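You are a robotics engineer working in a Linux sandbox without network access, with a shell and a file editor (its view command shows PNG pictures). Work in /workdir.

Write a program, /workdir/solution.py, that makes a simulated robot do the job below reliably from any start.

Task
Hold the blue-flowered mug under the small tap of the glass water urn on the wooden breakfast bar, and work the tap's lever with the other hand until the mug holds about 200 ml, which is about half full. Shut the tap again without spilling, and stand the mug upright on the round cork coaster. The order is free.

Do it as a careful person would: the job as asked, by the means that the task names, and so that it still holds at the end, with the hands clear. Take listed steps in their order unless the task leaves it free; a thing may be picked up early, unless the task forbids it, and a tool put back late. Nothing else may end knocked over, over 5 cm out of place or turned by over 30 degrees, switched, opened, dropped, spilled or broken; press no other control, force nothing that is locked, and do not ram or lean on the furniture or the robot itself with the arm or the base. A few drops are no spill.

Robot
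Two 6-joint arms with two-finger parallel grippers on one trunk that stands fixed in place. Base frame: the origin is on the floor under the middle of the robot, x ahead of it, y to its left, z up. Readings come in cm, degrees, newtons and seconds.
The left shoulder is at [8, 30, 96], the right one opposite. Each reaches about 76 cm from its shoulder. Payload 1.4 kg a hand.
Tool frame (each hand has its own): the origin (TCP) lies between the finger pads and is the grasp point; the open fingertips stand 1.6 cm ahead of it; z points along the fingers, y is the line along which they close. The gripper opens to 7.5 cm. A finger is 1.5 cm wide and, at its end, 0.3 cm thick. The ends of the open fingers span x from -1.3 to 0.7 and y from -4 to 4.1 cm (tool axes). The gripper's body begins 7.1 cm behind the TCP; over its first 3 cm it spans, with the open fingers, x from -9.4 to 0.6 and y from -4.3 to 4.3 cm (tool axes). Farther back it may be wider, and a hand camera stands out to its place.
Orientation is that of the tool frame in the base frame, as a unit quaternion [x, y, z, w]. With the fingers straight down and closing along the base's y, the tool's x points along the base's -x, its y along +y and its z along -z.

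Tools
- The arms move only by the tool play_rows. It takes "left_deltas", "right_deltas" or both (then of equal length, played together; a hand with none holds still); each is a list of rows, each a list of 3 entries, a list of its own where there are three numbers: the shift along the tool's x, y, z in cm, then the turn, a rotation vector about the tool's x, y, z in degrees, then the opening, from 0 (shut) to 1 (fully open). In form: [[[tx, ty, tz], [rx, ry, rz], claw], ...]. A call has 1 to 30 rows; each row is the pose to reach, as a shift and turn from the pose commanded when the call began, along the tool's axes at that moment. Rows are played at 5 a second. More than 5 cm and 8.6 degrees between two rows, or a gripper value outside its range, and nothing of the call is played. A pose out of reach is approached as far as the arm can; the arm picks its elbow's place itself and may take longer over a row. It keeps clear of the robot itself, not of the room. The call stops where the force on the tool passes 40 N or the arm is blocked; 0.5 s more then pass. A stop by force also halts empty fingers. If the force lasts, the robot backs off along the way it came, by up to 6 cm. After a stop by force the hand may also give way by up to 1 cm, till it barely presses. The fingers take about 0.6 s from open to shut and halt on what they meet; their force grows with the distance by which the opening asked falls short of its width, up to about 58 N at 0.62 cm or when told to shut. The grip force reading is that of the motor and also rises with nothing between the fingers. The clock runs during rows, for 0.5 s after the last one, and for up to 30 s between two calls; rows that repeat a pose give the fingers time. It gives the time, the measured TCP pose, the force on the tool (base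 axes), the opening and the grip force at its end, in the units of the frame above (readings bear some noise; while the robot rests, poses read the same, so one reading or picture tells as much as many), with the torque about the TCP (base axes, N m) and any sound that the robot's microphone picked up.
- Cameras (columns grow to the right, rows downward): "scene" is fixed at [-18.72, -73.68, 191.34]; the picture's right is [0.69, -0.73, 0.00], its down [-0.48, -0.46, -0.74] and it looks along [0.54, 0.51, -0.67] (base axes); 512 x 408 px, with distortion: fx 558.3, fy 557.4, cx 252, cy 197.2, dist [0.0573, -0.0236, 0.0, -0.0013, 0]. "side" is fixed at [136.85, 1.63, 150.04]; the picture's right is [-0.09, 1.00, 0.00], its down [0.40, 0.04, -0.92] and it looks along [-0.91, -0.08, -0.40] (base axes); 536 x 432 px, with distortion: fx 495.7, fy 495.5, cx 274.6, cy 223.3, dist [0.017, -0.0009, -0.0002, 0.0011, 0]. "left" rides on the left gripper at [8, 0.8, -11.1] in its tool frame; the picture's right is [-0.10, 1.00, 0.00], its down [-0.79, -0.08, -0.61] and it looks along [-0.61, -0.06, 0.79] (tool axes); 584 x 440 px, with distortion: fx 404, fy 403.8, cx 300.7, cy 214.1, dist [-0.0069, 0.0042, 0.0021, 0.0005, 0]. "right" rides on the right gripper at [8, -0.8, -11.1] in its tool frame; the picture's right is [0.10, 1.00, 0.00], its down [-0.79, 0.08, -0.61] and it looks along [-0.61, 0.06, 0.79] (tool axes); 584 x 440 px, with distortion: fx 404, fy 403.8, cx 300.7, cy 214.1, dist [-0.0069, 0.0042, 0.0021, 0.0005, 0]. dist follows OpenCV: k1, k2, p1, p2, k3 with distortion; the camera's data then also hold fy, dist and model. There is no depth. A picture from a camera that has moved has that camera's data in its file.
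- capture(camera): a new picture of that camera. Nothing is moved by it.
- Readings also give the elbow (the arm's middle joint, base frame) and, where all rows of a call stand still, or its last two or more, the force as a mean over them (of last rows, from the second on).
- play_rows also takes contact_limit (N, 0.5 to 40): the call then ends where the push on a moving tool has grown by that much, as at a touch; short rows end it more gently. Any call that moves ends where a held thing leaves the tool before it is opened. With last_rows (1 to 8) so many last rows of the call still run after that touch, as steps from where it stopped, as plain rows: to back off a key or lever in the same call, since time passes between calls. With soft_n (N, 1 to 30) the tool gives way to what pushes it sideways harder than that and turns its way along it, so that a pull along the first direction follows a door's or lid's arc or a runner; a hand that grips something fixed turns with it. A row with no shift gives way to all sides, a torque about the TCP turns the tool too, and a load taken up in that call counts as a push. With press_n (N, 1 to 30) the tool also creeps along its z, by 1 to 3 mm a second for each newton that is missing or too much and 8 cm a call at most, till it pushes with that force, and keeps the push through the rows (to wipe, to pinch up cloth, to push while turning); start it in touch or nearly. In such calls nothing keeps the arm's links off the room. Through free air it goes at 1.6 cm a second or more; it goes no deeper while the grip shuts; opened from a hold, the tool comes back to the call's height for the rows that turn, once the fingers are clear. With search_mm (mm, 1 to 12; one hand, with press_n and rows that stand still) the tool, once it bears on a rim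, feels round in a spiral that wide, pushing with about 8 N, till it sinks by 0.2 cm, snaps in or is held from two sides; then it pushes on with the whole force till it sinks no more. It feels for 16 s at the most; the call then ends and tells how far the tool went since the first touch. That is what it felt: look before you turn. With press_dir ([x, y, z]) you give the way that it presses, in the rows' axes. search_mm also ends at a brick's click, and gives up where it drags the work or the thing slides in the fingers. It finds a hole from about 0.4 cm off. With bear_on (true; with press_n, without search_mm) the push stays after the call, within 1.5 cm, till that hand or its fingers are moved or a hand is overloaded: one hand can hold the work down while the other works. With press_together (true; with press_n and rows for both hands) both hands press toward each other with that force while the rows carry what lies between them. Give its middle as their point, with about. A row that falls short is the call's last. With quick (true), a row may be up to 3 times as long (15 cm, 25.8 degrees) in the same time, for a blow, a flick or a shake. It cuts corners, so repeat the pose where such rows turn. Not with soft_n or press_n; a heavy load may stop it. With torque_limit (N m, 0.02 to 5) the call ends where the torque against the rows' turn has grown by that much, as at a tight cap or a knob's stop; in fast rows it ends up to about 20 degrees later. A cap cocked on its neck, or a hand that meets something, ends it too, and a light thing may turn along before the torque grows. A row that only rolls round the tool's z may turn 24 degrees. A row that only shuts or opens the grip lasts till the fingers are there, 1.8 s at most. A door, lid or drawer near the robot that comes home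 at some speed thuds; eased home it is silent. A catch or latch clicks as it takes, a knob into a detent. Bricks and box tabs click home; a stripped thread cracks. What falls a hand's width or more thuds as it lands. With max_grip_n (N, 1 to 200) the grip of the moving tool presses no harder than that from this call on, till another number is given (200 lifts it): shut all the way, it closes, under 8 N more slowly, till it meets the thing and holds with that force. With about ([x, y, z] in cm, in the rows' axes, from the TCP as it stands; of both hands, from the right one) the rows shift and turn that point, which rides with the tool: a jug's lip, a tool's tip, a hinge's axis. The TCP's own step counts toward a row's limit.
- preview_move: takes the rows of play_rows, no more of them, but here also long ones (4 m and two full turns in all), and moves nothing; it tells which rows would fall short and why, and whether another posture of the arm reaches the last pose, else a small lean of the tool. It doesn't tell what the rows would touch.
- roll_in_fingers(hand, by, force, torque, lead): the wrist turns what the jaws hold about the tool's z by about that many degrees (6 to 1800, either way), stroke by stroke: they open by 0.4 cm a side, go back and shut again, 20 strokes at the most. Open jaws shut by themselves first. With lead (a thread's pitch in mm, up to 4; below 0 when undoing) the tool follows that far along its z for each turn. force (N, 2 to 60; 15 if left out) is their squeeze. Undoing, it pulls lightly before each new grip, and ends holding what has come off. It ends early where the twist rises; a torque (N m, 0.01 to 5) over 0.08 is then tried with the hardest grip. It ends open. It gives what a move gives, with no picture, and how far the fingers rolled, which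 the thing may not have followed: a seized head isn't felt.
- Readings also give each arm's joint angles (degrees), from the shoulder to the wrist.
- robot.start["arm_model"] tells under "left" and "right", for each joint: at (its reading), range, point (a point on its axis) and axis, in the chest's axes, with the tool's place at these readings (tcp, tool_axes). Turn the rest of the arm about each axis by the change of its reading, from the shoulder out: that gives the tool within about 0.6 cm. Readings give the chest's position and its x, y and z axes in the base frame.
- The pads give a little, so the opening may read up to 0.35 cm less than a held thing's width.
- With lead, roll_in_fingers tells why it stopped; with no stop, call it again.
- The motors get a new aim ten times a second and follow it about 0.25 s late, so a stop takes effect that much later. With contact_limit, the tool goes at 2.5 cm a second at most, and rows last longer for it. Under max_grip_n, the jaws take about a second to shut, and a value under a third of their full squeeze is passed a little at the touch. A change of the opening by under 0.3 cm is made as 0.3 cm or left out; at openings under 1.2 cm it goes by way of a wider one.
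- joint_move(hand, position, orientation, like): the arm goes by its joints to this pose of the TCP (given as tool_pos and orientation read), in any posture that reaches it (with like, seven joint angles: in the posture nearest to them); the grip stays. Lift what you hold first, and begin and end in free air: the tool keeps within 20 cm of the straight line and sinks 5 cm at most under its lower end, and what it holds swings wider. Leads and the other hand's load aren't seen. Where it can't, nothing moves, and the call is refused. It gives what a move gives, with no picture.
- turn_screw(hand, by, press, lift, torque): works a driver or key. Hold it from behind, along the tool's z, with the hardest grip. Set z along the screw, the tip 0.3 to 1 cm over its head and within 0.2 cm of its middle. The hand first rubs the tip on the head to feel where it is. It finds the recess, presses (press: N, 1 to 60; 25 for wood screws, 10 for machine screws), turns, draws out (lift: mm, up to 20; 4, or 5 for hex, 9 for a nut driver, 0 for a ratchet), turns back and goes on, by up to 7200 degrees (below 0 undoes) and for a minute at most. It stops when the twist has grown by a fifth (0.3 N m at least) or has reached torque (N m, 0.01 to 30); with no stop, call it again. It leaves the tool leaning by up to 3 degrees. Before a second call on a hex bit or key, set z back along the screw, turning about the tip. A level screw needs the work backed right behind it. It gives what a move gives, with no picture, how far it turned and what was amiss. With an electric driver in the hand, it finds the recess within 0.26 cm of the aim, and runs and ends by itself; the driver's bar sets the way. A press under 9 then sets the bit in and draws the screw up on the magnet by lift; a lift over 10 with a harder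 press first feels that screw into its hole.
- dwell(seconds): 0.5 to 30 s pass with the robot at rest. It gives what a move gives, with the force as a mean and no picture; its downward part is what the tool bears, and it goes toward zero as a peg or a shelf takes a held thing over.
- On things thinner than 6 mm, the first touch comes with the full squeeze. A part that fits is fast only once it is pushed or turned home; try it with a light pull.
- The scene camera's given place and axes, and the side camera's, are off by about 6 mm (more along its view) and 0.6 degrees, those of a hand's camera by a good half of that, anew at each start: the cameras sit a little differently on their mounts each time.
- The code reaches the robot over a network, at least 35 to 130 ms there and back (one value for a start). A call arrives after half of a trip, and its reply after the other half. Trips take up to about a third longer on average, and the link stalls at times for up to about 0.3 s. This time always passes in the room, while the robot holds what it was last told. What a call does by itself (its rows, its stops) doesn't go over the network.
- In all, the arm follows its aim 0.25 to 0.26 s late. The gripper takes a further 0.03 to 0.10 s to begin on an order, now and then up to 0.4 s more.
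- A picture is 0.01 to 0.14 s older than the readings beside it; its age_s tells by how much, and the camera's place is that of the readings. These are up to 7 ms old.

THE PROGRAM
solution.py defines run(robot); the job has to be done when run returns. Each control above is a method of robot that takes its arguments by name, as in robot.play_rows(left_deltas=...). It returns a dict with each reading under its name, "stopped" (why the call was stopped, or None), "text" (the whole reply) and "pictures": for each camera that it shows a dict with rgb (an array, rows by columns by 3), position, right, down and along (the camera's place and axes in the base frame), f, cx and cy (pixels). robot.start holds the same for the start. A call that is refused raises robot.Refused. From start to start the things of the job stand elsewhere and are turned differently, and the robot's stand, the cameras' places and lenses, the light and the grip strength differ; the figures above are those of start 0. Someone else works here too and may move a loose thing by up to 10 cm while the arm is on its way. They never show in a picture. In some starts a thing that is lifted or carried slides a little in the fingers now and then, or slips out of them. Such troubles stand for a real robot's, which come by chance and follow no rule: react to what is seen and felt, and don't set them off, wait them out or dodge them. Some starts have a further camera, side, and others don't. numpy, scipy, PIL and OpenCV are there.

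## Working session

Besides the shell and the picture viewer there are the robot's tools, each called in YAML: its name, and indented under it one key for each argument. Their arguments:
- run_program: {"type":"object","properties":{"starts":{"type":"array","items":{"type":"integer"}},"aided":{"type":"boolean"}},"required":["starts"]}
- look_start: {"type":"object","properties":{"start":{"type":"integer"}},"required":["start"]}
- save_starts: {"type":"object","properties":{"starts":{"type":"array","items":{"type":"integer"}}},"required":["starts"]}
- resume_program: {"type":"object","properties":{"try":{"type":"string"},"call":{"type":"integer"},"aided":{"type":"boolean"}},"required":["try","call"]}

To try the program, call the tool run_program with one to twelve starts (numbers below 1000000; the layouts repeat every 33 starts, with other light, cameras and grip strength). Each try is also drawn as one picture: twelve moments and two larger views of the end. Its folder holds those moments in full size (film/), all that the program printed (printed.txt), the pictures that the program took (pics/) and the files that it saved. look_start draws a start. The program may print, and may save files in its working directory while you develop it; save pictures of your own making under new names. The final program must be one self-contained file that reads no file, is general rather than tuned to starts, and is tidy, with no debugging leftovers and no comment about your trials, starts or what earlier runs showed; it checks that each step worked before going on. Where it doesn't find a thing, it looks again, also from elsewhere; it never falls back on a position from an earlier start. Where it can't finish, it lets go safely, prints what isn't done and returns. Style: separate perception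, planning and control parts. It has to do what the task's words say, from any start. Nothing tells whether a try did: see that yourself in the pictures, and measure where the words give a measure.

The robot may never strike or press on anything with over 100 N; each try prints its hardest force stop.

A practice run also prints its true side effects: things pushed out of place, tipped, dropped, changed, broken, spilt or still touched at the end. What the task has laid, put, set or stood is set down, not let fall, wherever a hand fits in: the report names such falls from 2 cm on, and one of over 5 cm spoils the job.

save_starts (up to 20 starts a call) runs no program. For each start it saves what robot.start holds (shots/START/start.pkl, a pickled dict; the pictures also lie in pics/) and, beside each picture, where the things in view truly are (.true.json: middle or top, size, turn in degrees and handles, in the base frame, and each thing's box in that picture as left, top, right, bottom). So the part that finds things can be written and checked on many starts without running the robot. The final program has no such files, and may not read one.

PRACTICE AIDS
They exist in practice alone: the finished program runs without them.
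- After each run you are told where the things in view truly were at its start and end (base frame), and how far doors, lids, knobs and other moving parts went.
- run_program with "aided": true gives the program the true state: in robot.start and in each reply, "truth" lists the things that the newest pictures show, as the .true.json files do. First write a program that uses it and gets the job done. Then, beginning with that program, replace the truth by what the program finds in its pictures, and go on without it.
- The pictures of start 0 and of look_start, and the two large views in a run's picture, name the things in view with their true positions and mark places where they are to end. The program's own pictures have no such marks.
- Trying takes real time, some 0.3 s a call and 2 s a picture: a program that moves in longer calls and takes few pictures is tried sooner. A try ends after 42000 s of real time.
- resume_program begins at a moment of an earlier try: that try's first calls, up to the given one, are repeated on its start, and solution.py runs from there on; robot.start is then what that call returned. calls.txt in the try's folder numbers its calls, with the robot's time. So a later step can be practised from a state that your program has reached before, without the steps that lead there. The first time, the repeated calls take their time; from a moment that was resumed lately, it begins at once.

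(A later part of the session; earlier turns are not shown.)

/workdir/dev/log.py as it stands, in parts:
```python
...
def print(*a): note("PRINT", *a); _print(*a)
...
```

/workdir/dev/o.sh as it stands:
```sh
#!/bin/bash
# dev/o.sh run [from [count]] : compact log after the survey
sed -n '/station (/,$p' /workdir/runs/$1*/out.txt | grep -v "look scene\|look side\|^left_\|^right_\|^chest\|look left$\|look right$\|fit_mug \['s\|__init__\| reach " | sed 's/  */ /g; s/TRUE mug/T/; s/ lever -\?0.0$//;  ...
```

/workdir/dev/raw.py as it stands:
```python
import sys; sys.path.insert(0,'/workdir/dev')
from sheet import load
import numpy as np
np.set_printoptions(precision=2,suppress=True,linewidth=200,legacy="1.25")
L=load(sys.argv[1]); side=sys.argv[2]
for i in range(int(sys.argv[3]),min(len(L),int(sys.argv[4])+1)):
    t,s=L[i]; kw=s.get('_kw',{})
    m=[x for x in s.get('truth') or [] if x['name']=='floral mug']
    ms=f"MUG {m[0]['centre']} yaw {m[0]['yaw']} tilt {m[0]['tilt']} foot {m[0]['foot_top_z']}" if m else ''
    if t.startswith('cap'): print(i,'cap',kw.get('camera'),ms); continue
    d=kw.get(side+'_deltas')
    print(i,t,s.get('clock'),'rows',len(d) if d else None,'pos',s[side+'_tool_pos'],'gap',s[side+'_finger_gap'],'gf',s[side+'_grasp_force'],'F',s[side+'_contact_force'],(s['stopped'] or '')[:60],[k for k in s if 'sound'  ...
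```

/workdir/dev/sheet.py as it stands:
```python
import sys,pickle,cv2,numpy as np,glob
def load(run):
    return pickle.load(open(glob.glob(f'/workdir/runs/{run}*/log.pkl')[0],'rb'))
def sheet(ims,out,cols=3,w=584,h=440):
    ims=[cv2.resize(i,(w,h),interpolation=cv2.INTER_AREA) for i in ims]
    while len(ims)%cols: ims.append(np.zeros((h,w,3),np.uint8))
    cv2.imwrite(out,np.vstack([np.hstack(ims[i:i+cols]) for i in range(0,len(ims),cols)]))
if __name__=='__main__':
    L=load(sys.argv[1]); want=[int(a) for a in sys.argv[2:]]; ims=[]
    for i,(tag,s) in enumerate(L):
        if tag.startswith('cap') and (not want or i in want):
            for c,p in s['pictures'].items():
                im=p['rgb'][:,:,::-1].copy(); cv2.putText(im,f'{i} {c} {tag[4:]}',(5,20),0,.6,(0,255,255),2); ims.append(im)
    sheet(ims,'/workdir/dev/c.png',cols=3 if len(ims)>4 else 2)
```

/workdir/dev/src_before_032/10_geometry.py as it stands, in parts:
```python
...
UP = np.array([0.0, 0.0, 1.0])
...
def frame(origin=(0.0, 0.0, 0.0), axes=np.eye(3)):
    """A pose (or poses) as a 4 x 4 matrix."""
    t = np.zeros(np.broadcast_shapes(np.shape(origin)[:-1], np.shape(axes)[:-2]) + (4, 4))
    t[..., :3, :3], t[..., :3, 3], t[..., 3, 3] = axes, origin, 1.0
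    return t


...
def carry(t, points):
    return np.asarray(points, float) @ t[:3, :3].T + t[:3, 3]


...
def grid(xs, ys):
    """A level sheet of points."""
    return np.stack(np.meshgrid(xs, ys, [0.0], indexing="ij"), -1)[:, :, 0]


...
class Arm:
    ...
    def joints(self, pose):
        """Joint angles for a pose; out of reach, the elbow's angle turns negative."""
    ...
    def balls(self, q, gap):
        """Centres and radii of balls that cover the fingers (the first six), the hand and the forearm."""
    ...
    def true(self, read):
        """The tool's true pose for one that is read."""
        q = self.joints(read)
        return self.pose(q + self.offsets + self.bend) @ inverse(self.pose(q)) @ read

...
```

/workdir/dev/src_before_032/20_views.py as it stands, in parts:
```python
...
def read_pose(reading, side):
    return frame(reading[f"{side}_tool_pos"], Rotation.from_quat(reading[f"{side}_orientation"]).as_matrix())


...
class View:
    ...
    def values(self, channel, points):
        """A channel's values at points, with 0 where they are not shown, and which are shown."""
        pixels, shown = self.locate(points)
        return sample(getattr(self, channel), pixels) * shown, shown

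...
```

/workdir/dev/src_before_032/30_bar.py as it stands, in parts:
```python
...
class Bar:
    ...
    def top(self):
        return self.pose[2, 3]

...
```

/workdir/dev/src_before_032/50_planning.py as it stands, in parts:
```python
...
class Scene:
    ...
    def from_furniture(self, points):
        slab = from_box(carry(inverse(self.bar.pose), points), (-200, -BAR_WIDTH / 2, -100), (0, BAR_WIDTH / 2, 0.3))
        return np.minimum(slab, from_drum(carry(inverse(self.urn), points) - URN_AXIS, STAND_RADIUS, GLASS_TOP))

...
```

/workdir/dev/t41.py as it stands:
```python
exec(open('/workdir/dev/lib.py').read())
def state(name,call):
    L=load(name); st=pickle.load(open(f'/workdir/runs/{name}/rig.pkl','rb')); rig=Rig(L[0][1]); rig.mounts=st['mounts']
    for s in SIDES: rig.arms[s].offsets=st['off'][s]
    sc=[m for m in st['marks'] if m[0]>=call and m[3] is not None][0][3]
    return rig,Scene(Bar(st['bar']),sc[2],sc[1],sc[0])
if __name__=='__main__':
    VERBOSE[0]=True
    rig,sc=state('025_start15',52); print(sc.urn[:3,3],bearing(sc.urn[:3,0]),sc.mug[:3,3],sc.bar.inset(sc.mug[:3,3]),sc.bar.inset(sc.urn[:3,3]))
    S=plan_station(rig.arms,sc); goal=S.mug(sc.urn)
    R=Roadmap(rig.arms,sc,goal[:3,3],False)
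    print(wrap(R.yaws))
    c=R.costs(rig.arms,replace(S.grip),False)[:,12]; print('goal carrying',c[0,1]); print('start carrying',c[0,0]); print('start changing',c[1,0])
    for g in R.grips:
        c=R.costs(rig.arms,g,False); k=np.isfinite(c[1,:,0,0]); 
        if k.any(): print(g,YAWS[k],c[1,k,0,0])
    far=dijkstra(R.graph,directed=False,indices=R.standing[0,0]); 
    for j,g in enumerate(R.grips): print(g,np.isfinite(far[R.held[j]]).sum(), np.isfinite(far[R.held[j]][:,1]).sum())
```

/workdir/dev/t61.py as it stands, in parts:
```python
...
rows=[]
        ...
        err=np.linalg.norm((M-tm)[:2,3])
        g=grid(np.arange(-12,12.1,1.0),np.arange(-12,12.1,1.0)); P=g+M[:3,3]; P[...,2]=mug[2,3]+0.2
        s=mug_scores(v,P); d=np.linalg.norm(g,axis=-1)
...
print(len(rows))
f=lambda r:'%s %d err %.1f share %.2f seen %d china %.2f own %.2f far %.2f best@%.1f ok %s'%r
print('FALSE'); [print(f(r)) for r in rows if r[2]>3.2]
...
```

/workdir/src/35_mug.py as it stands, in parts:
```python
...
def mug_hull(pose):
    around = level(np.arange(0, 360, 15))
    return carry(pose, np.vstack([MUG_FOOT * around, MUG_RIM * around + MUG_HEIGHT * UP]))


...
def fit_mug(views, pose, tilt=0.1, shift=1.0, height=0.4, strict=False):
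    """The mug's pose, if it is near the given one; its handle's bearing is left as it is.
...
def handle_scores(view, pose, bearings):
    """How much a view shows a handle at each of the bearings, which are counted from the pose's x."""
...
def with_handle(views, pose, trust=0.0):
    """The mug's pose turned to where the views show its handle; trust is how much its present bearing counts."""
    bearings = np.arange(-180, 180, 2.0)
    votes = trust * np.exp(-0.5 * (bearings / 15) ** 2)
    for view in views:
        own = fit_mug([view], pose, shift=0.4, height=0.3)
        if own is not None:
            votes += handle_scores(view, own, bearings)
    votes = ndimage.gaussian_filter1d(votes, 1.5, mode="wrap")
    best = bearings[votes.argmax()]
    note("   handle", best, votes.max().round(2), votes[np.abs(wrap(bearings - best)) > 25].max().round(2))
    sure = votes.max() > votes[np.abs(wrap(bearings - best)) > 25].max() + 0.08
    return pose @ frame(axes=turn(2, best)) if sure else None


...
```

```bash
cd /workdir; python3 - <<'E'
def sub(f,a,b):
    t=open(f).read(); assert t.count(a)==1,(f,a,t.count(a)); open(f,'w').write(t.replace(a,b))
f='src/35_mug.py'
sub(f,'''        own = fit_mug([view], pose, shift=0.4, height=0.3)
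        if own is not None:
            votes += handle_scores(view, own, bearings)
    votes = ndimage.gaussian_filter1d(votes, 1.5, mode="wrap")''','''        own = fit_mug([view], pose)
        if own is not None:
            votes += ndimage.maximum_filter1d(handle_scores(view, own, bearings), 7, mode="wrap")
    votes = ndimage.gaussian_filter1d(votes, 3.0, mode="wrap")''')
sub(f,'bearings = np.arange(-180, 180, 2.0)','bearings = np.arange(-180.0, 180.0)')
sub(f,'.max() + 0.08','.max() + 0.12')
E
dev/o.sh 032_start153 | cut -c1-200 | grep -v "^ fit_\|^ pattern" | sed -n 1,175p
```

```text
 station (15.673872437516383, Station(grip='right', pitch=65, flank=0, heading=180.0), yaw=100.0, pitch=90, angle=20))
 legs 314 [('r', 62, 1, 75, [49.0, -16.0], -110), ('r', 65, 0, 180, [66.0, -8.0], -140)]
#25 [42.9] pick_up 'right', pitch=62, flank=1, heading=75.0)
 #27 [46.5] look right T [58.92 -32.02 95. ] yaw -20.0 tilt 0
PRINT Could not fill the mug this time, as the mug is not where it was.
#27 [46.5] set_down
#28 [49.4] find_mug_again
 #30 [54.5] look left T [58.92 -32.02 95. ] yaw -20.0 tilt 0
 #33 [63.6] look right T [58.92 -32.02 95. ] yaw -20.0 tilt 0
 find_mug 4.8
 handle -20.0 0.45 -0.39
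 station (15.673872437516383, Station(grip='right', pitch=65, flank=0, heading=180.0), yaw=100.0, pitch=90, angle=20))
 legs 317 [('r', 62, 1, 75, [49.0, -16.0], -110), ('r', 65, 0, 180, [66.0, -8.0], -140)]
#36 [67.6] pick_up 'right', pitch=62, flank=1, heading=75.0)
 #38 [71.8] look right T [58.92 -32.02 95. ] yaw -20.0 tilt 0
 handle 4.0 0.59 -0.0
 #40 [71.8] sight [57.8 -32.27 94.87] yaw -16 tilt 0.0
 #44 [75.8] look right T [58.92 -32.02 95. ] yaw -20.0 tilt 0
 #44 [75.8] sight [57.92 -32.4 94.95] yaw -16 tilt 0.0
 #47 [80.2] fingers right 0.0 gap 0.94 F [-1.4, -0.4, 1.4] off [0.03 0.02 -0.02]
 #48 [80.2] look right T [59.06 -32.22 95.1 ] yaw -23.0 tilt 1
 #50 [82.3] look right T [59.16 -32.22 96.1 ] yaw -23.0 tilt 2
 #50 [82.3] check_hold [58. -31.89 95.81] yaw -16 tilt 2.9 in hand [0.01 0.59 -0.25] [2.5 1.42 0.04]
#50 [82.3] carry_along
 #52 [86.5] look right T [54.88 -25.7 96.7 ] yaw -72.0 tilt 1
 #52 [86.5] check_hold [53.73 -25.64 96.39] yaw -65 tilt 0.3 in hand [0.02 0.61 -0.25] [2.63 1.4 -0.25]
 #54 [90.8] look right T [50.08 -15.9 96.9 ] yaw -116.0 tilt 1
 #54 [90.8] check_hold [48.8 -15.67 96.6 ] yaw -111 tilt 0.7 in hand [0.08 0.61 -0.25] [2.97 1.03 -1.27]
#57 [93.8] set_down
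 #60 [99.5] fingers right 4.4 gap 4.42 F [0.2, -0.2, 0.7] off [-0.13 -0.13 0.11]
 #62 [102.5] look right T [49.98 -15.8 95. ] yaw -116.0 tilt 0
 handle -2.0 0.49 -0.26
 #64 [102.5] sight [48.68 -15.42 95.02] yaw -112 tilt 0.0
 legs 77 [('r', 65, 0, 180, [66.0, -8.0], -127)]
#64 [102.5] pick_up 'right', pitch=65, flank=0, heading=180.0)
PRINT Could not fill the mug this time, as there is no free way for the hand.
#64 [102.5] set_down
#65 [109.2] find_mug_again
 #67 [113.9] look left T [49.98 -15.8 95. ] yaw -116.0 tilt 0
 #70 [122.4] look right T [49.98 -15.8 95. ] yaw -116.0 tilt 0
 find_mug 3.46
 handle -116.0 0.58 -0.36
 station (15.673872437516383, Station(grip='right', pitch=65, flank=0, heading=180.0), yaw=100.0, pitch=90, angle=20))
 legs 76 [('r', 65, 0, 180, [66.0, -8.0], -131)]
#73 [126.3] pick_up 'right', pitch=65, flank=0, heading=180.0)
 #75 [130.9] look right T [49.98 -15.8 95. ] yaw -116.0 tilt 0
 handle 2.0 0.39 -0.12
 #77 [130.9] sight [48.59 -16.25 94.91] yaw -114 tilt 0.0
 #79 [133.0] look right T [49.98 -15.8 95. ] yaw -116.0 tilt 0
 #79 [133.0] sight [48.72 -16.13 94.79] yaw -114 tilt 0.0
 #84 [139.1] fingers right 0.0 gap 0.76 F [1.2, -0.6, 0.3] off [-0.04 0.04 -0.26]
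 #85 [139.1] look right T [50.05 -15.79 95. ] yaw -115.0 tilt 0
 #87 [141.1] look right T [49.95 -15.79 96.8 ] yaw -115.0 tilt 0
 #87 [141.1] check_hold [48.64 -16.4 96.43] yaw -114 tilt 1.0 in hand [0.13 0.08 0.23] [0.23 -0.51 0.11]
#87 [141.1] carry_along
 #89 [145.0] look right T [60.24 -15.31 96.8 ] yaw -132.0 tilt 1
 #89 [145.0] check_hold [58.77 -15.62 96.39] yaw -131 tilt 0.5 in hand [0.09 0.11 0.28] [0.38 -0.1 0.11]
 #91 [148.8] look right T [67.9 -8. 96.9] yaw -127.0 tilt 0
 #91 [148.8] check_hold [66.34 -8.26 96.48] yaw -126 tilt 0.3 in hand [0.11 0.14 0.24] [0.64 -0.24 0.11]
#92 [149.8] inspect
 #93 [149.8] look right T [68.1 -7.9 97. ] yaw -127.0 tilt 1
 #93 [149.8] check_hold [66.55 -8.25 96.63] yaw -126 tilt 0.6 in hand [0.1 0.14 0.26] [0.71 -0.1 0.08]
 #95 [155.8] look left T [68. -7.9 96.9] yaw -127.0 tilt 0
 lever 0.0 1.05
 water [(2.95, 0.04)] lowest [2.55]
 #95 [155.8] inspect (0.0, None) expected 0 dose 0 urn [68.53 -10.33 94.78] yaw 135 tilt 0.0
#95 [155.8] pour 100.0
#95 [155.8] take_lever 0.0
 #97 [162.0] look left T [68. -7.9 96.9] yaw -127.0 tilt 0
 #103 [169.2] fingers left 0.0 gap 0.76 F [3.5, -2.4, 0.0] off [0.1 0.12 -0.14]
 #104 [169.2] look right T [68. -7.9 96.8] yaw -127.0 tilt 1 lever 0.1
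 #104 [169.2] check_hold [66.45 -8.27 96.37] yaw -126 tilt 1.1 in hand [0.19 0.17 0.14] [1. -1.11 0.13]
 #105 [170.7] swing 0.0 -> 20.0 got 19.7 T [-0.15, -0.26, -0.25] F [-10.7, 9.9, 0.0]
#109 [188.9] shut 0.25663622212042014 0.5921128916991449
 #110 [190.3] swing 19.9 -> -1.8 got -0.8 T [-0.38, -0.33, 0.49] F [-14.1, 6.4, -0.6]
 #111 [192.3] fingers left 3.0 gap 2.98 F [0.1, 0.2, 0.2] off [0.2 0.29 -0.24]
#112 [193.8] inspect
 #113 [193.8] look right T [67.88 -7.68 96.4 ] yaw -126.0 tilt 4
 #113 [193.8] check_hold [66.15 -8.35 95.93] yaw -125 tilt 3.7 in hand [0.54 0.16 -0.22] [1.14 -4.15 0.2 ]
 #115 [199.9] look left T [67.88 -7.68 96.4 ] yaw -126.0 tilt 5
 lever 0.0 1.06
 water [(3.75, 0.12)] lowest [2.75]
 #115 [199.9] inspect (0.0, 102.18844074864434) expected 100 dose 322 urn [68.25 -10.12 95.08] yaw 135 tilt 0.0
#115 [199.9] pour 97.81155925135566
#115 [199.9] take_lever 0.0
 #117 [206.1] look left T [67.88 -7.68 96.3 ] yaw -126.0 tilt 5
 #121 [211.6] fingers left 0.0 gap 0.76 F [-6.9, 4.7, 0.3] off [0.04 0.05 0.06]
 #122 [211.6] look right T [67.88 -7.68 96.3 ] yaw -126.0 tilt 5 lever 0.3
 #122 [211.6] check_hold [66.09 -8.46 95.79] yaw -125 tilt 4.8 in hand [0.68 0.17 -0.36] [1.14 -5.23 0.13]
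 #123 [213.1] swing 0.0 -> 20.0 got 19.6 T [-0.3, -0.24, -0.28] F [-12.4, 10.5, 0.0]
#127 [230.6] shut 0.3857322394135281 0.748541615025772
 #128 [232.0] swing 20.1 -> -1.9 got -0.7 T [-0.32, -0.25, 0.47] F [-11.8, 4.0, -0.2]
 #129 [234.0] fingers left 3.0 gap 2.97 F [-0.8, 0.1, 0.0] off [0.15 0.25 0.07]
#130 [235.7] inspect
 #131 [235.7] look right T [67.78 -7.78 95.9 ] yaw -126.0 tilt 12
 #131 [235.7] check_hold [65.47 -9.28 95.16] yaw -125 tilt 13.2 in hand [1.8 0.13 -1.15] [0.85 -13.75 0. ]
 #135 [244.1] look left T [66.95 -8.66 96.8 ] yaw -125.0 tilt 0
 lever 0.0 0.87
 water [(6.35, 0.21)] lowest [2.45]
 #135 [244.1] inspect (0.0, 203.28808129018526) expected 200 dose 629 urn [68.23 -10.14 95.05] yaw 135 tilt 0.0
#136 [249.9] stand_on_coaster
 legs 169 [('r', 65, 0, 180, [64.0, -1.0], 175), ('l', 55, 0, 180, [71.0, 9.0], 160)]
#136 [249.9] carry_along
 #138 [253.3] look right T [67.1 -9.04 96.8 ] yaw -148.0 tilt 1
PRINT Could not stand it on the coaster this time, as the mug has slipped.
#138 [253.3] set_down
 #141 [258.2] fingers right 4.4 gap 4.38 F [-0.1, 0.3, 3.7] off [0.22 0.2 1.65]
#143 [264.8] find_mug_again
 #145 [269.0] look left T [67.43 -9.1 95. ] yaw -150.0 tilt 0
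 #148 [277.5] look right T [67.43 -9.1 95. ] yaw -150.0 tilt 0
 find_mug 3.95
 handle -150.0 0.28 -0.45
#151 [281.9] stand_on_coaster
 legs 191 [('r', 55, 0, 180, [61.0, 2.0], -180), ('l', 55, 0, 180, [71.0, 9.0], 165)]
#151 [281.9] pick_up 'right', pitch=55, flank=0, heading=180.0)
 #153 [286.4] look right T [67.43 -9.1 95. ] yaw -150.0 tilt 0
 handle 0.0 0.3 -0.0
 #155 [286.4] sight [65.98 -9.03 94.78] yaw -150 tilt 0.0
 #157 [288.7] look right T [67.43 -9.1 95. ] yaw -150.0 tilt 0
PRINT Could not stand it on the coaster this time, as the mug is not where it was.
#157 [288.7] set_down
#158 [292.8] find_mug_again
 #160 [297.0] look left T [67.43 -9.1 95. ] yaw -150.0 tilt 0
 #163 [305.5] look right T [67.43 -9.1 95. ] yaw -150.0 tilt 0
 find_mug 3.88
 handle -150.0 0.29 -0.45
#166 [309.7] stand_on_coaster
 legs 191 [('r', 55, 0, 180, [61.0, 2.0], 180), ('l', 55, 0, 180, [71.0, 9.0], 165)]
#166 [309.7] pick_up 'right', pitch=55, flank=0, heading=180.0)
 #168 [314.2] look right T [67.43 -9.1 95. ] yaw -150.0 tilt 0
 handle 0.0 0.3 -0.01
 #170 [314.2] sight [65.96 -9.07 94.77] yaw -150 tilt 0.0
 #173 [317.4] look right T [67.43 -9.1 95. ] yaw -150.0 tilt 0
PRINT Could not stand it on the coaster this time, as the mug is not where it was.
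#173 [317.4] set_down
#174 [321.5] find_mug_again
 #176 [325.8] look left T [67.43 -9.1 95. ] yaw -150.0 tilt 0
 #179 [334.3] look right T [67.43 -9.1 95. ] yaw -150.0 tilt 0
 find_mug 3.94
 handle -150.0 0.27 -0.46
#182 [338.5] stand_on_coaster
 legs 191 [('r', 55, 0, 180, [61.0, 2.0], -180), ('l', 55, 0, 180, [71.0, 9.0], 165)]
#182 [338.5] pick_up 'right', pitch=55, flank=0, heading=180.0)
 #184 [343.1] look right T [67.43 -9.1 95. ] yaw -150.0 tilt 0
 handle 0.0 0.3 0.01
 #186 [343.1] sight [65.96 -9.05 94.77] yaw -150 tilt 0.0
 #188 [345.4] look right T [67.43 -9.1 95. ] yaw -150.0 tilt 0
 #188 [345.4] sight [66.14 -8.94 94.69] yaw -150 tilt 0.0
 #192 [350.5] fingers right 0.0 gap 0.69 F [0.8, 0.3, 0.2] off [0.17 -0.04 -0.04]
 #193 [350.5] look right T [67.35 -9.13 95. ] yaw -151.0 tilt 1
 #196 [353.5] look right T [67.73 -9. 97.3 ] yaw -150.0 tilt 2
 #196 [353.5] check_hold [66.12 -8.78 96.68] yaw -150 tilt 0.8 in hand [0.15 -0.09 0.03] [0.25 -0.15 0.06]
#196 [353.5] carry_along
 #198 [356.2] look right T [65.61 -4.15 97.8 ] yaw -155.0 tilt 2
 #198 [356.2] check_hold [64.04 -3.96 97.09] yaw -155 tilt 1.1 in hand [0.15 -0.09 0.03] [0.29 -0.18 0.08]
 #200 [358.4] look right T [65.73 -0.88 97.9 ] yaw -165.0 tilt 2
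 #200 [358.4] check_hold [64.11 -0.59 97.13] yaw -165 tilt 1.2 in hand [0.15 -0.1 0.03] [0.29 -0.17 0.12]
 #202 [360.7] look right T [63.1 1.5 97.6] yaw 180.0 tilt 2
 #202 [360.7] check_hold [61.48 1.96 97.02] yaw -179 tilt 1.0 in hand [0.17 -0.1 0.02] [0.29 -0.21 0.19]
#207 [365.6] set_down
 #210 [370.5] fingers right 4.4 gap 4.39 F [4.8, 3.8, 1.8] off [0.16 0.1 0.29]
 #212 [373.3] look right T [63.1 1.27 95. ] yaw 179.0 tilt 0
 handle 0.0 0.39 -0.04
 #214 [373.3] sight [61.56 1.58 94.91] yaw -180 tilt 0.0
 legs 97 [('l', 55, 0, 180, [71.0, 9.0], 165)]
#214 [373.3] pick_up 'left', pitch=55, flank=0, heading=180.0)
 #217 [384.1] look left T [63.1 1.27 95. ] yaw 179.0 tilt 0
 handle 0.0 0.41 0.01
 #219 [384.1] sight [61.71 1.26 94.82] yaw -180 tilt 0.0
 #221 [386.3] look left T [63.1 1.27 95. ] yaw 179.0 tilt 0
 #221 [386.3] sight [62.24 1.49 94.76] yaw -180 tilt 0.0
 #224 [390.5] fingers left 0.0 gap 0.73 F [-0.5, 0.6, 1.6] off [0.21 -0.08 0.07]
 #225 [390.5] look left T [63.1 1.3 95. ] yaw 180.0 tilt 0
 #228 [393.5] look left T [63.4 1.53 96.7 ] yaw -179.0 tilt 1
 #228 [393.5] check_hold [62.1 1.62 96.28] yaw -179 tilt 0.4 in hand [0.23 -0.09 -0.08] [-0.36 -0.41 0.35]
```

```bash
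cd /workdir; dev/o.sh 032_start153 | cut -c1-200 | grep -A1 -E "^ #(157|173|188) .* look"; python3 dev/raw.py 032_start153 right 126 143;  python3 dev/sheet.py 032_start153 115 135 138 145 148 157 173 188 179
```

```text
 #157 [288.7] look right T [67.43 -9.1 95. ] yaw -150.0 tilt 0
 fit_mug ['right'] [0. 0. 0.37 0.1 -0.19] 0.5 57 0.81 42.0
--
 #173 [317.4] look right T [67.43 -9.1 95. ] yaw -150.0 tilt 0
 fit_mug ['right'] [0. 0. -0.14 0.3 -0.11] 0.67 56 0.79 40.0
--
 #188 [345.4] look right T [67.43 -9.1 95. ] yaw -150.0 tilt 0
 fit_mug ['right'] [0. 0. -0.21 -0.01 -0.07] 0.65 57 0.82 42.0
126 play_rows 226.8 rows 20 pos [63.69, -12.86, 104.61] gap 0.78 gf 57.0 F [0.1, -0.4, -3.5]  [] MUG [66.6, -9.4, 100.9] yaw -126.0 tilt 11 foot [94.7, 107.0]
127 play_rows 230.6 rows 16 pos [63.72, -12.82, 104.7] gap 0.78 gf 56.4 F [-5.0, 0.5, -6.0]  [] MUG [66.6, -9.4, 100.9] yaw -126.0 tilt 12 foot [94.7, 107.1]
128 play_rows 232.0 rows None pos [63.71, -12.8, 104.74] gap 0.78 gf 57.4 F [-6.6, -0.6, -6.2]  [] MUG [66.6, -9.4, 100.9] yaw -126.0 tilt 12 foot [94.7, 107.2]
129 play_rows 234.0 rows None pos [63.71, -12.78, 104.75] gap 0.78 gf 56.8 F [-6.3, 0.1, -5.8]  [] MUG [66.6, -9.4, 100.9] yaw -126.0 tilt 12 foot [94.7, 107.2]
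130 play_rows 235.7 rows None pos [63.72, -12.78, 104.76] gap 0.78 gf 57.1 F [-5.3, -0.7, -5.6]  [] MUG [66.6, -9.4, 100.9] yaw -126.0 tilt 12 foot [94.7, 107.2]
131 cap right MUG [66.6, -9.4, 100.9] yaw -126.0 tilt 12 foot [94.7, 107.2]
132 play_rows 237.4 rows 5 pos [62.52, -14.39, 104.46] gap 0.78 gf 57.1 F [8.9, 0.2, -3.5]  [] MUG [65.9, -10.3, 101.5] yaw -126.0 tilt 0 foot [96.5, 106.6]
133 play_rows 238.3 rows 2 pos [62.39, -14.34, 104.66] gap 0.78 gf 57.7 F [0.8, 0.9, -6.3]  [] MUG [65.7, -10.3, 101.7] yaw -125.0 tilt 0 foot [96.7, 106.7]
134 play_rows 244.1 rows None pos [62.4, -14.38, 104.77] gap 0.78 gf 56.8 F [-0.2, 0.7, -8.3]  [] MUG [65.8, -10.3, 101.8] yaw -125.0 tilt 0 foot [96.7, 106.9]
135 cap left MUG [65.8, -10.3, 101.8] yaw -125.0 tilt 0 foot [96.7, 106.9]
136 play_rows 249.9 rows None pos [62.44, -14.4, 104.9] gap 0.78 gf 56.7 F [0.0, 0.9, -6.3]  [] MUG [65.8, -10.3, 101.9] yaw -125.0 tilt 1 foot [96.8, 107.0]
137 play_rows 253.3 rows 10 pos [60.55, -12.41, 105.11] gap 0.78 gf 57.0 F [11.0, 0.8, -2.9]  [] MUG [65.4, -10.0, 101.8] yaw -148.0 tilt 1 foot [96.7, 106.9]
138 cap right MUG [65.4, -10.1, 101.8] yaw -148.0 tilt 1 foot [96.7, 106.9]
139 play_rows 255.3 rows 7 pos [60.59, -12.39, 104.75] gap 0.78 gf 57.0 F [-4.4, -1.6, -0.3]  [] MUG [65.5, -10.0, 101.8] yaw -148.0 tilt 1 foot [96.7, 106.9]
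140 play_rows 257.1 rows 6 pos [60.63, -12.49, 104.45] gap 0.78 gf 57.2 F [0.3, -0.7, 6.1]  [] MUG [65.6, -10.1, 101.8] yaw -148.0 tilt 1 foot [96.7, 106.9]
141 play_rows 258.2 rows 2 pos [60.61, -12.47, 104.48] gap 4.38 gf 0.1 F [-0.1, 0.3, 3.7]  [] MUG [65.7, -10.1, 100.0] yaw -150.0 tilt 0 foot [95.0, 105.0]
142 play_rows 261.2 rows 12 pos [52.94, -17.27, 106.95] gap 4.38 gf 0.1 F [1.6, 1.6, -0.2]  [] MUG [65.7, -10.1, 100.0] yaw -150.0 tilt 0 foot [95.0, 105.0]
143 play_rows 264.8 rows 15 pos [32.21, -41.54, 110.93] gap 4.38 gf 0.1 F [0.4, 1.2, -4.4]  [] MUG [65.7, -10.1, 100.0] yaw -150.0 tilt 0 foot [95.0, 105.0]
```

View /workdir/dev/c.png

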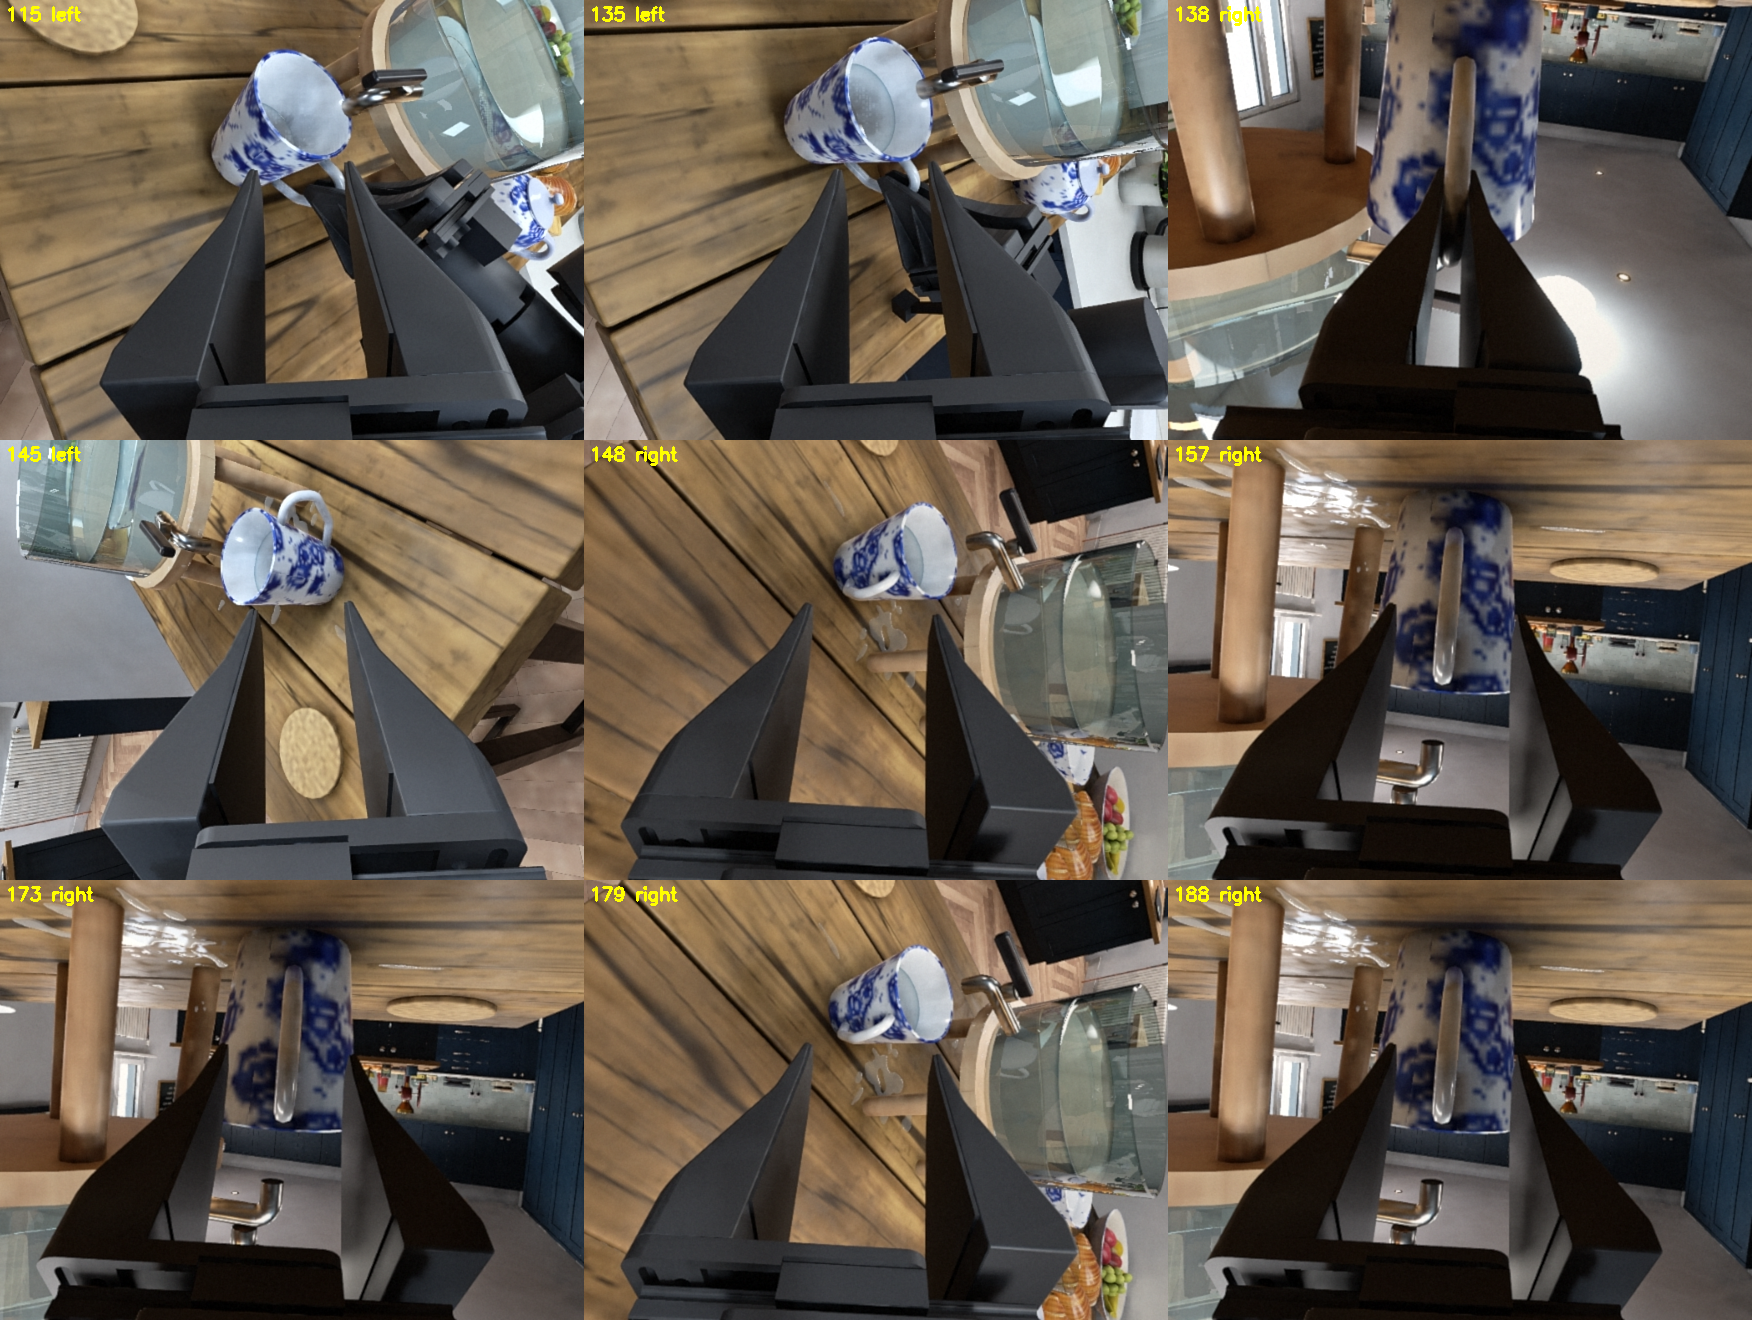

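```bash
cd /workdir; cat src/10_geometry.py | sed -n 25,234p; cd dev; cat > t66.py <<'E'
exec(open('/workdir/dev/t41.py').read().split("if __name__")[0])
name,side=sys.argv[1:3]; a,b=int(sys.argv[3]),int(sys.argv[4])
rig,sc=state(name,a); L=load(name); arm=rig.arms[side]
for i in range(a,b+1):
    s=L[i][1]
    if 'clock' not in s or side+'_tool_pos' not in s: continue
    P=arm.true(read_pose(s,side)); q=arm.joints(P); c,r=arm.balls(q,1.0)
    room=sc.from_furniture(c)-r
    print(i,P[:3,3],'pitch %.0f'%np.degrees(np.arccos(-P[2,2])),'q',q.round(),'room',room.min().round(2),room.argmin(),c[room.argmin()],'bar',sc.bar.top.round(2),'F',s[side+'_contact_force'],s[side+'_ft_torque'])
E
python3 t66.py 032_start153 right 130 142
```

```text
class NoWay(Trouble):
    """No move to some place could be planned."""


# =====================================================================
# Geometry
# =====================================================================

def unit(v):
    return v / np.linalg.norm(v, axis=-1, keepdims=True)


def wrap(angle):
    return (angle + 180.0) % 360.0 - 180.0


def bearing(v):
    return float(np.degrees(np.arctan2(v[1], v[0])))


def level(angle):
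    """Level unit vector(s) with the given bearing."""
    a = np.radians(angle)
    return np.stack([np.cos(a), np.sin(a), np.zeros_like(a)], -1)


def turn(axis, angle):
    """Rotation matrix (or matrices) about the axis numbered 0, 1 or 2."""
    a = np.radians(angle)
    i, j = (axis + 1) % 3, (axis + 2) % 3
    r = np.zeros(np.shape(a) + (3, 3))
    r[..., axis, axis] = 1.0
    r[..., i, i] = r[..., j, j] = np.cos(a)
    r[..., j, i] = np.sin(a)
    r[..., i, j] = -np.sin(a)
    return r


def frame(origin=(0.0, 0.0, 0.0), axes=np.eye(3)):
    """A pose (or poses) as a 4 x 4 matrix."""
    t = np.zeros(np.broadcast_shapes(np.shape(origin)[:-1], np.shape(axes)[:-2]) + (4, 4))
    t[..., :3, :3], t[..., :3, 3], t[..., 3, 3] = axes, origin, 1.0
    return t


def nudge(six):
    """The pose given by a rotation vector and a shift."""
    return frame(six[3:], Rotation.from_rotvec(six[:3], degrees=True).as_matrix())


def inverse(t):
    return frame(-t[:3, :3].T @ t[:3, 3], t[:3, :3].T)


def carry(t, points):
    return np.asarray(points, float) @ t[:3, :3].T + t[:3, 3]


def shifted(t, by):
    return frame(t[..., :3, 3] + by, t[..., :3, :3])


def drawn_back(t, cm):
    return t @ frame((0, 0, -cm))


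def grid(xs, ys):
    """A level sheet of points."""
    return np.stack(np.meshgrid(xs, ys, [0.0], indexing="ij"), -1)[:, :, 0]


def rotvec(r):
    return Rotation.from_matrix(r).as_rotvec(degrees=True)


def apart(a, b):
    """Distance and angle between two poses."""
    cosine = (np.trace(a[:3, :3].T @ b[:3, :3]) - 1) / 2
    return np.linalg.norm(a[:3, 3] - b[:3, 3]), np.degrees(np.arccos(np.clip(cosine, -1, 1)))


def between(a, b, cm, degrees):
    """Evenly spaced poses after a, up to b."""
    far, angle = apart(a, b)
    n = int(np.ceil(max(far / cm, angle / degrees, 1e-6)))
    swing = rotvec(a[:3, :3].T @ b[:3, :3])
    return [frame(a[:3, 3] + (b - a)[:3, 3] * s, a[:3, :3] @ Rotation.from_rotvec(swing * s, degrees=True).as_matrix())
            for s in np.arange(1, n + 1) / n]


def smoothed(corners, cm, degrees, width):
    """Poses along a way through the corners, which are rounded over some rows; it begins and ends gently."""
    poses = [corners[0]] * width + [pose for a, b in zip(corners, corners[1:]) for pose in between(a, b, cm, degrees)]
    poses = ndimage.uniform_filter1d(np.array(poses + [corners[-1]] * (width // 2)), width, 0, mode="nearest")[width // 2 + 1:]
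    return list(frame(poses[:, :3, 3], Rotation.from_matrix(poses[:, :3, :3]).as_matrix()))


def hand_axes(heading, pitch, roll=0.0):
    """Tool axes; pitch 0 is fingers down and 90 is level along the heading."""
    return turn(2, heading) @ turn(1, 180.0 - pitch) @ turn(2, roll)


class Arm:
    """Kinematics of one arm: yaw, shoulder, elbow, wrist pitch, wrist swing and roll."""

    STIFFNESS = np.array([140.0, 140.0, 140.0, 17.5, 17.5, 17.5])  # N cm per degree
    WIDEST_SWING = 82.0  # at 90 the wrist's other two joints line up

    def __init__(self, start, side):
        model = start["arm_model"][side]
        chest = np.array(start["chest position"])
        point, axis = np.array(model["point"]) + chest, np.array(model["axis"])
        along = np.linalg.lstsq(np.c_[axis[6], -axis[5]], point[5] - point[6], rcond=None)[0][0]
        wrist = point[6] + along * axis[6]
        self.base = np.r_[point[0, :2], point[1, 2]]
        self.jut = np.linalg.norm(point[1] - self.base)
        self.links = np.linalg.norm(np.diff([point[1], point[3], point[4], wrist], axis=0), axis=1)
        self.tool = np.array(model["tool_axes"]) @ (model["tcp"] + chest - wrist)
        first = self.joints(frame(model["tcp"] + chest, np.array(model["tool_axes"]).T))
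        ranges, at = np.array(model["range"])[[0, 1, 3, 4, 5, 6]], np.array(model["at"])[[0, 1, 3, 4, 5, 6]]
        self.limits = ranges + (first - at)[:, None]
        for k, either_way in ((0, np.abs(ranges[0]).min()), (4, self.WIDEST_SWING), (5, np.abs(ranges[5]).min())):
            self.limits[k] = -either_way, either_way
        self.offsets = np.zeros(6)  # true minus read joint angles
        self.bend = np.zeros(6)  # what a load adds to them

    def joints(self, pose):
        """Joint angles for a pose; out of reach, the elbow's angle turns negative."""
        r = pose[..., :3, :3]
        wrist = pose[..., :3, 3] - r @ self.tool - self.base
        yaw = np.degrees(np.arctan2(wrist[..., 1], wrist[..., 0]))
        r = turn(2, -yaw) @ r
        pitch = np.arctan2(r[..., 0, 2], r[..., 2, 2]) % (2 * np.pi)
        swing = np.arcsin(np.clip(r[..., 1, 2], -1, 1))
        roll = np.arctan2(r[..., 1, 0], r[..., 1, 1])
        a, b, c = self.links
        out = np.hypot(wrist[..., 0], wrist[..., 1]) - self.jut - c * np.sin(pitch)
        high = wrist[..., 2] - c * np.cos(pitch)
        cosine = (out ** 2 + high ** 2 - a * a - b * b) / (2 * a * b)
        elbow, short = np.arccos(np.clip(cosine, -1, 1)), np.sqrt(2 * np.maximum(cosine - 1, 0))
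        shoulder = np.arctan2(out, high) - np.arctan2(b * np.sin(elbow), a + b * np.cos(elbow))
        return np.stack([yaw, *np.degrees([shoulder, elbow - short, pitch - shoulder - elbow, swing, roll])], -1)

    def skeleton(self, q):
        """Shoulder, elbow, end of the forearm and middle of the wrist."""
        out = level(q[..., 0])
        points = [self.base + self.jut * out]
        for length, slope in zip(self.links, np.moveaxis(np.radians(np.cumsum(q[..., 1:4], -1)), -1, 0)):
            points.append(points[-1] + length * (np.sin(slope)[..., None] * out + np.cos(slope)[..., None] * UP))
        return np.stack(points, -2)

    def pose(self, q):
        r = turn(2, q[..., 0]) @ turn(1, q[..., 1:4].sum(-1)) @ turn(0, -q[..., 4]) @ turn(2, q[..., 5])
        return frame(self.skeleton(q)[..., -1, :] + r @ self.tool, r)

    def balls(self, q, gap):
        """Centres and radii of balls that cover the fingers (the first six), the hand and the forearm."""
        hand = [(x, s * (gap / 2 + y), z, r) for x, y, z, r in ((0, 0, 0.7, 0.9), (-1, 0.2, -1.5, 1.6), (-2.2, 0.8, -4.6, 2.7))
                for s in (-1, 1)]
        hand += [(x, s * max(2.2, gap / 2), -8.0, 2.9) for x in (-2.2, -6.6) for s in (-1, 1)]
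        hand = np.array(hand + [(8.6, 0, -11.9, 2.0), (4, 0, -12, 1.5), (-4.4, 0, -12, 3.6), (-4.4, 0, -16.6, 4.0)])
        pose, bones = self.pose(q), self.skeleton(q)
        elbow, end, wrist = (bones[..., k:k + 1, :] for k in (1, 2, 3))
        motor = wrist + 7.0 * np.cross(unit(wrist - end), level(q[..., :1] + 90))
        forearm = elbow + (end - elbow) * np.linspace(0, 1, 6)[:, None]
        centres = hand[:, :3] @ np.swapaxes(pose[..., :3, :3], -1, -2) + pose[..., None, :3, 3]
        return np.concatenate([centres, motor, forearm], -2), np.r_[hand[:, 3], 4.2, 6.0, np.full(5, 4.3)]

    def true(self, read):
        """The tool's true pose for one that is read."""
        q = self.joints(read)
        return self.pose(q + self.offsets + self.bend) @ inverse(self.pose(q)) @ read

    def attainable(self, pose):
        """The nearest pose within reach: a wrist at its limit gives up some turn, and a stretched arm some distance, but no height."""
        for _ in range(3):
            q = self.joints(pose)
            if self.slack(q) > 2:
                break
            nearer = self.joints(shifted(pose, -np.arange(0, 15, 0.1)[:, None] * level(q[0])))
            q = nearer[np.argmax(nearer[:, 2] > 14)]
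            place = self.pose(q)[:3, 3]
            q[3:] = (np.clip(q - self.offsets, self.limits[:, 0] + 1.5, self.limits[:, 1] - 1.5) + self.offsets)[3:]
            pose = frame(place, self.pose(q)[:3, :3])
        return pose

    def as_read(self, q):
        """The pose to command for true joint angles, kept within the arm's reach."""
        low = np.maximum(self.limits[:, 0] + 0.5, (-180, -180, 4, -180, -180, -180))
        return self.pose(np.clip(q - self.offsets - self.bend, low, self.limits[:, 1] - 0.5))

    def friction(self, q):
        """Degrees by which each joint trails its command."""
        stretch = np.hypot(*(self.skeleton(q)[-1] - self.base)[:2])
        return np.array([0.35, 0.017 * stretch, 0.55, 0.4, 0.4, 0.3])

    def sag(self, pose, weight, centre):
        """Joint angles to add to a command so that the arm bears a weight that acts at a point of the tool frame."""
        heights = (self.pose(self.joints(pose) + 0.01 * np.eye(7, 6, -1)) @ np.r_[centre, 1.0])[:, 2]
        return weight * (heights[1:] - heights[0]) / np.radians(0.01) / self.STIFFNESS

    def slack(self, q):
        """Degrees left to the nearest joint limit; a stretched elbow and a wrist right over the shoulder count as limits."""
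        q = q - self.offsets
        room = np.minimum(q - self.limits[:, 0], self.limits[:, 1] - q).min(-1)
        out = np.linalg.norm((self.skeleton(q)[..., -1, :] - self.base)[..., :2], axis=-1)
        spare = np.sign(q[..., 2]) * self.links[:2].sum() * (1 - np.cos(np.radians(q[..., 2]) / 2))
        return np.min([room, 4 * spare, 2 * (out - 7.0)], 0)
130 [ 63.   -12.83 103.45] pitch 67 q [  7.  38.  49.  36.  43. -24.] room 2.11 8 [ 62.07 -17.95 112.68] bar 94.5 F [-5.3, -0.7, -5.6] [-0.17, 0.08, -0.04]
132 [ 62.03 -14.39 103.11] pitch 79 q [  4.  31.  73.   3.  50. -13.] room 0.04 10 [ 54.36 -25.23  96.83] bar 94.5 F [8.9, 0.2, -3.5] [-0.34, 0.2, -0.05]
133 [ 61.9  -14.34 103.31] pitch 80 q [  4.  31.  73.   3.  50. -13.] room 0.22 10 [ 54.31 -25.22  97.01] bar 94.5 F [0.8, 0.9, -6.3] [-0.21, 0.09, -0.08]
134 [ 61.91 -14.38 103.42] pitch 80 q [  3.  31.  73.   3.  50. -13.] room 0.3 10 [ 54.36 -25.27  97.1 ] bar 94.5 F [-0.2, 0.7, -8.3] [-0.25, 0.08, -0.09]
136 [ 61.96 -14.4  103.55] pitch 80 q [  3.  31.  73.   3.  51. -13.] room 0.39 10 [ 54.42 -25.28  97.19] bar 94.5 F [0.0, 0.9, -6.3] [-0.26, 0.1, -0.09]
137 [ 60.18 -12.38 103.54] pitch 80 q [13. 20. 90. -9. 20. -3.] room 0.35 10 [ 49.04 -19.49  97.15] bar 94.5 F [11.0, 0.8, -2.9] [-0.23, 0.37, 0.06]
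139 [ 60.25 -12.36 103.17] pitch 81 q [ 13.  21.  92. -13.  20.  -3.] room -0.34 10 [ 49.23 -19.36  96.45] bar 94.5 F [-4.4, -1.6, -0.3] [-0.52, 0.86, 0.11]
140 [ 60.28 -12.46 102.87] pitch 81 q [ 13.  21.  92. -13.  19.  -3.] room -0.54 10 [ 49.15 -19.39  96.25] bar 94.5 F [0.3, -0.7, 6.1] [-0.98, 1.39, 0.05]
141 [ 60.26 -12.44 102.9 ] pitch 81 q [ 13.  21.  92. -13.  19.  -3.] room -0.53 10 [ 49.16 -19.39  96.27] bar 94.5 F [-0.1, 0.3, 3.7] [-0.31, 0.5, -0.01]
142 [ 52.61 -17.19 105.48] pitch 82 q [  7.   1. 109. -12.  25.  -4.] room 1.91 10 [ 41.63 -24.2   98.71] bar 94.5 F [1.6, 1.6, -0.2] [0.04, -0.08, -0.11]
```

```bash
cd /workdir/dev; python3 - <<'E'
t=open('t61.py').read()
t=t.replace("g=grid(np.arange(-12","inside = carry(M, 0.8 * mug_hull(frame()) * (1, 1, 0) + np.linspace(1, 9.8, 48)[:, None] * UP); c,sh=v.values('china',inside); alt=[np.minimum(c/k,1).sum()/max(sh.sum(),1) for k in (0.6,0.4,0.2)]\n        rows.append((name,v.i,err,share,seen,china,*alt)); continue\n        g=grid(np.arange(-12")
t=t[:t.index("f=lambda")]+'''
f=lambda r:'%s %d err %.1f share %.2f seen %d china %.2f  %.2f %.2f %.2f'%r
bad=[r for r in rows if r[2]>4.5 or (r[0]=='029_start109' and r[1]>50)]
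print('FALSE'); [print(f(r)) for r in sorted(bad,key=lambda r:-r[3]-r[7])[:14]]
good=[r for r in rows if r not in bad]
print('TRUE lowest sum'); [print(f(r)) for r in sorted(good,key=lambda r:r[3]+r[5])[:12]]
print('TRUE lowest china'); [print(f(r)) for r in sorted(good,key=lambda r:r[5])[:8]]
'''
open('t67.py','w').write(t)
E
python3 t67.py
```

```text
371
FALSE
032_start140 27 err 6.7 share 0.56 seen 59 china 0.83  0.87 0.89 0.91
029_start109 51 err 5.2 share 0.47 seen 53 china 0.88  0.90 0.93 0.97
031_start143 28 err 7.6 share 0.41 seen 60 china 0.93  0.95 0.95 0.96
029_start99 54 err 7.6 share 0.41 seen 77 china 0.88  0.94 0.95 0.96
032_start161 54 err 9.3 share 0.35 seen 65 china 0.97  0.99 1.00 1.00
031_start141 28 err 7.0 share 0.51 seen 52 china 0.77  0.80 0.81 0.83
029_start109 151 err 2.8 share 0.44 seen 45 china 0.76  0.79 0.83 0.85
029_start109 210 err 2.5 share 0.43 seen 48 china 0.76  0.80 0.84 0.89
032_start153 27 err 5.4 share 0.39 seen 45 china 0.74  0.81 0.86 0.90
029_start99 58 err 7.6 share 0.42 seen 76 china 0.74  0.79 0.83 0.89
031_start133 59 err 5.6 share 0.35 seen 61 china 0.86  0.88 0.90 0.91
031_start137 28 err 6.6 share 0.36 seen 60 china 0.81  0.84 0.85 0.86
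031_start136 28 err 5.7 share 0.28 seen 71 china 0.79  0.88 0.92 0.93
031_start133 55 err 6.1 share 0.28 seen 78 china 0.84  0.87 0.89 0.91
TRUE lowest sum
032_start153 157 err 1.7 share 0.50 seen 57 china 0.81  0.91 0.97 1.00
032_start153 173 err 1.2 share 0.67 seen 56 china 0.79  0.89 0.96 1.00
032_start153 188 err 1.3 share 0.65 seen 57 china 0.82  0.92 0.97 1.00
032_start151 143 err 0.9 share 0.54 seen 54 china 0.95  0.97 0.97 0.98
029_start111 161 err 1.5 share 0.52 seen 77 china 0.98  1.00 1.00 1.00
031_start109 81 err 0.9 share 0.58 seen 63 china 0.93  1.00 1.00 1.00
031_start135 134 err 1.5 share 0.63 seen 63 china 0.90  0.98 1.00 1.00
031_start135 157 err 1.4 share 0.60 seen 72 china 0.93  1.00 1.00 1.00
031_start109 107 err 1.0 share 0.56 seen 62 china 0.98  1.00 1.00 1.00
029_start111 109 err 1.6 share 0.56 seen 75 china 0.99  1.00 1.00 1.00
029_start111 113 err 1.6 share 0.55 seen 65 china 1.00  1.00 1.00 1.00
025_start21 191 err 1.6 share 0.59 seen 65 china 0.97  0.99 1.00 1.00
TRUE lowest china
032_start153 173 err 1.2 share 0.67 seen 56 china 0.79  0.89 0.96 1.00
032_start153 157 err 1.7 share 0.50 seen 57 china 0.81  0.91 0.97 1.00
032_start153 188 err 1.3 share 0.65 seen 57 china 0.82  0.92 0.97 1.00
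029_start107 164 err 0.3 share 0.79 seen 56 china 0.84  0.97 1.00 1.00
032_start140 213 err 0.4 share 0.72 seen 64 china 0.88  0.98 1.00 1.00
029_start107 160 err 0.2 share 0.80 seen 63 china 0.90  0.98 0.99 1.00
031_start135 134 err 1.5 share 0.63 seen 63 china 0.90  0.98 1.00 1.00
032_start163 95 err 0.6 share 0.79 seen 61 china 0.90  0.95 0.96 0.97
```

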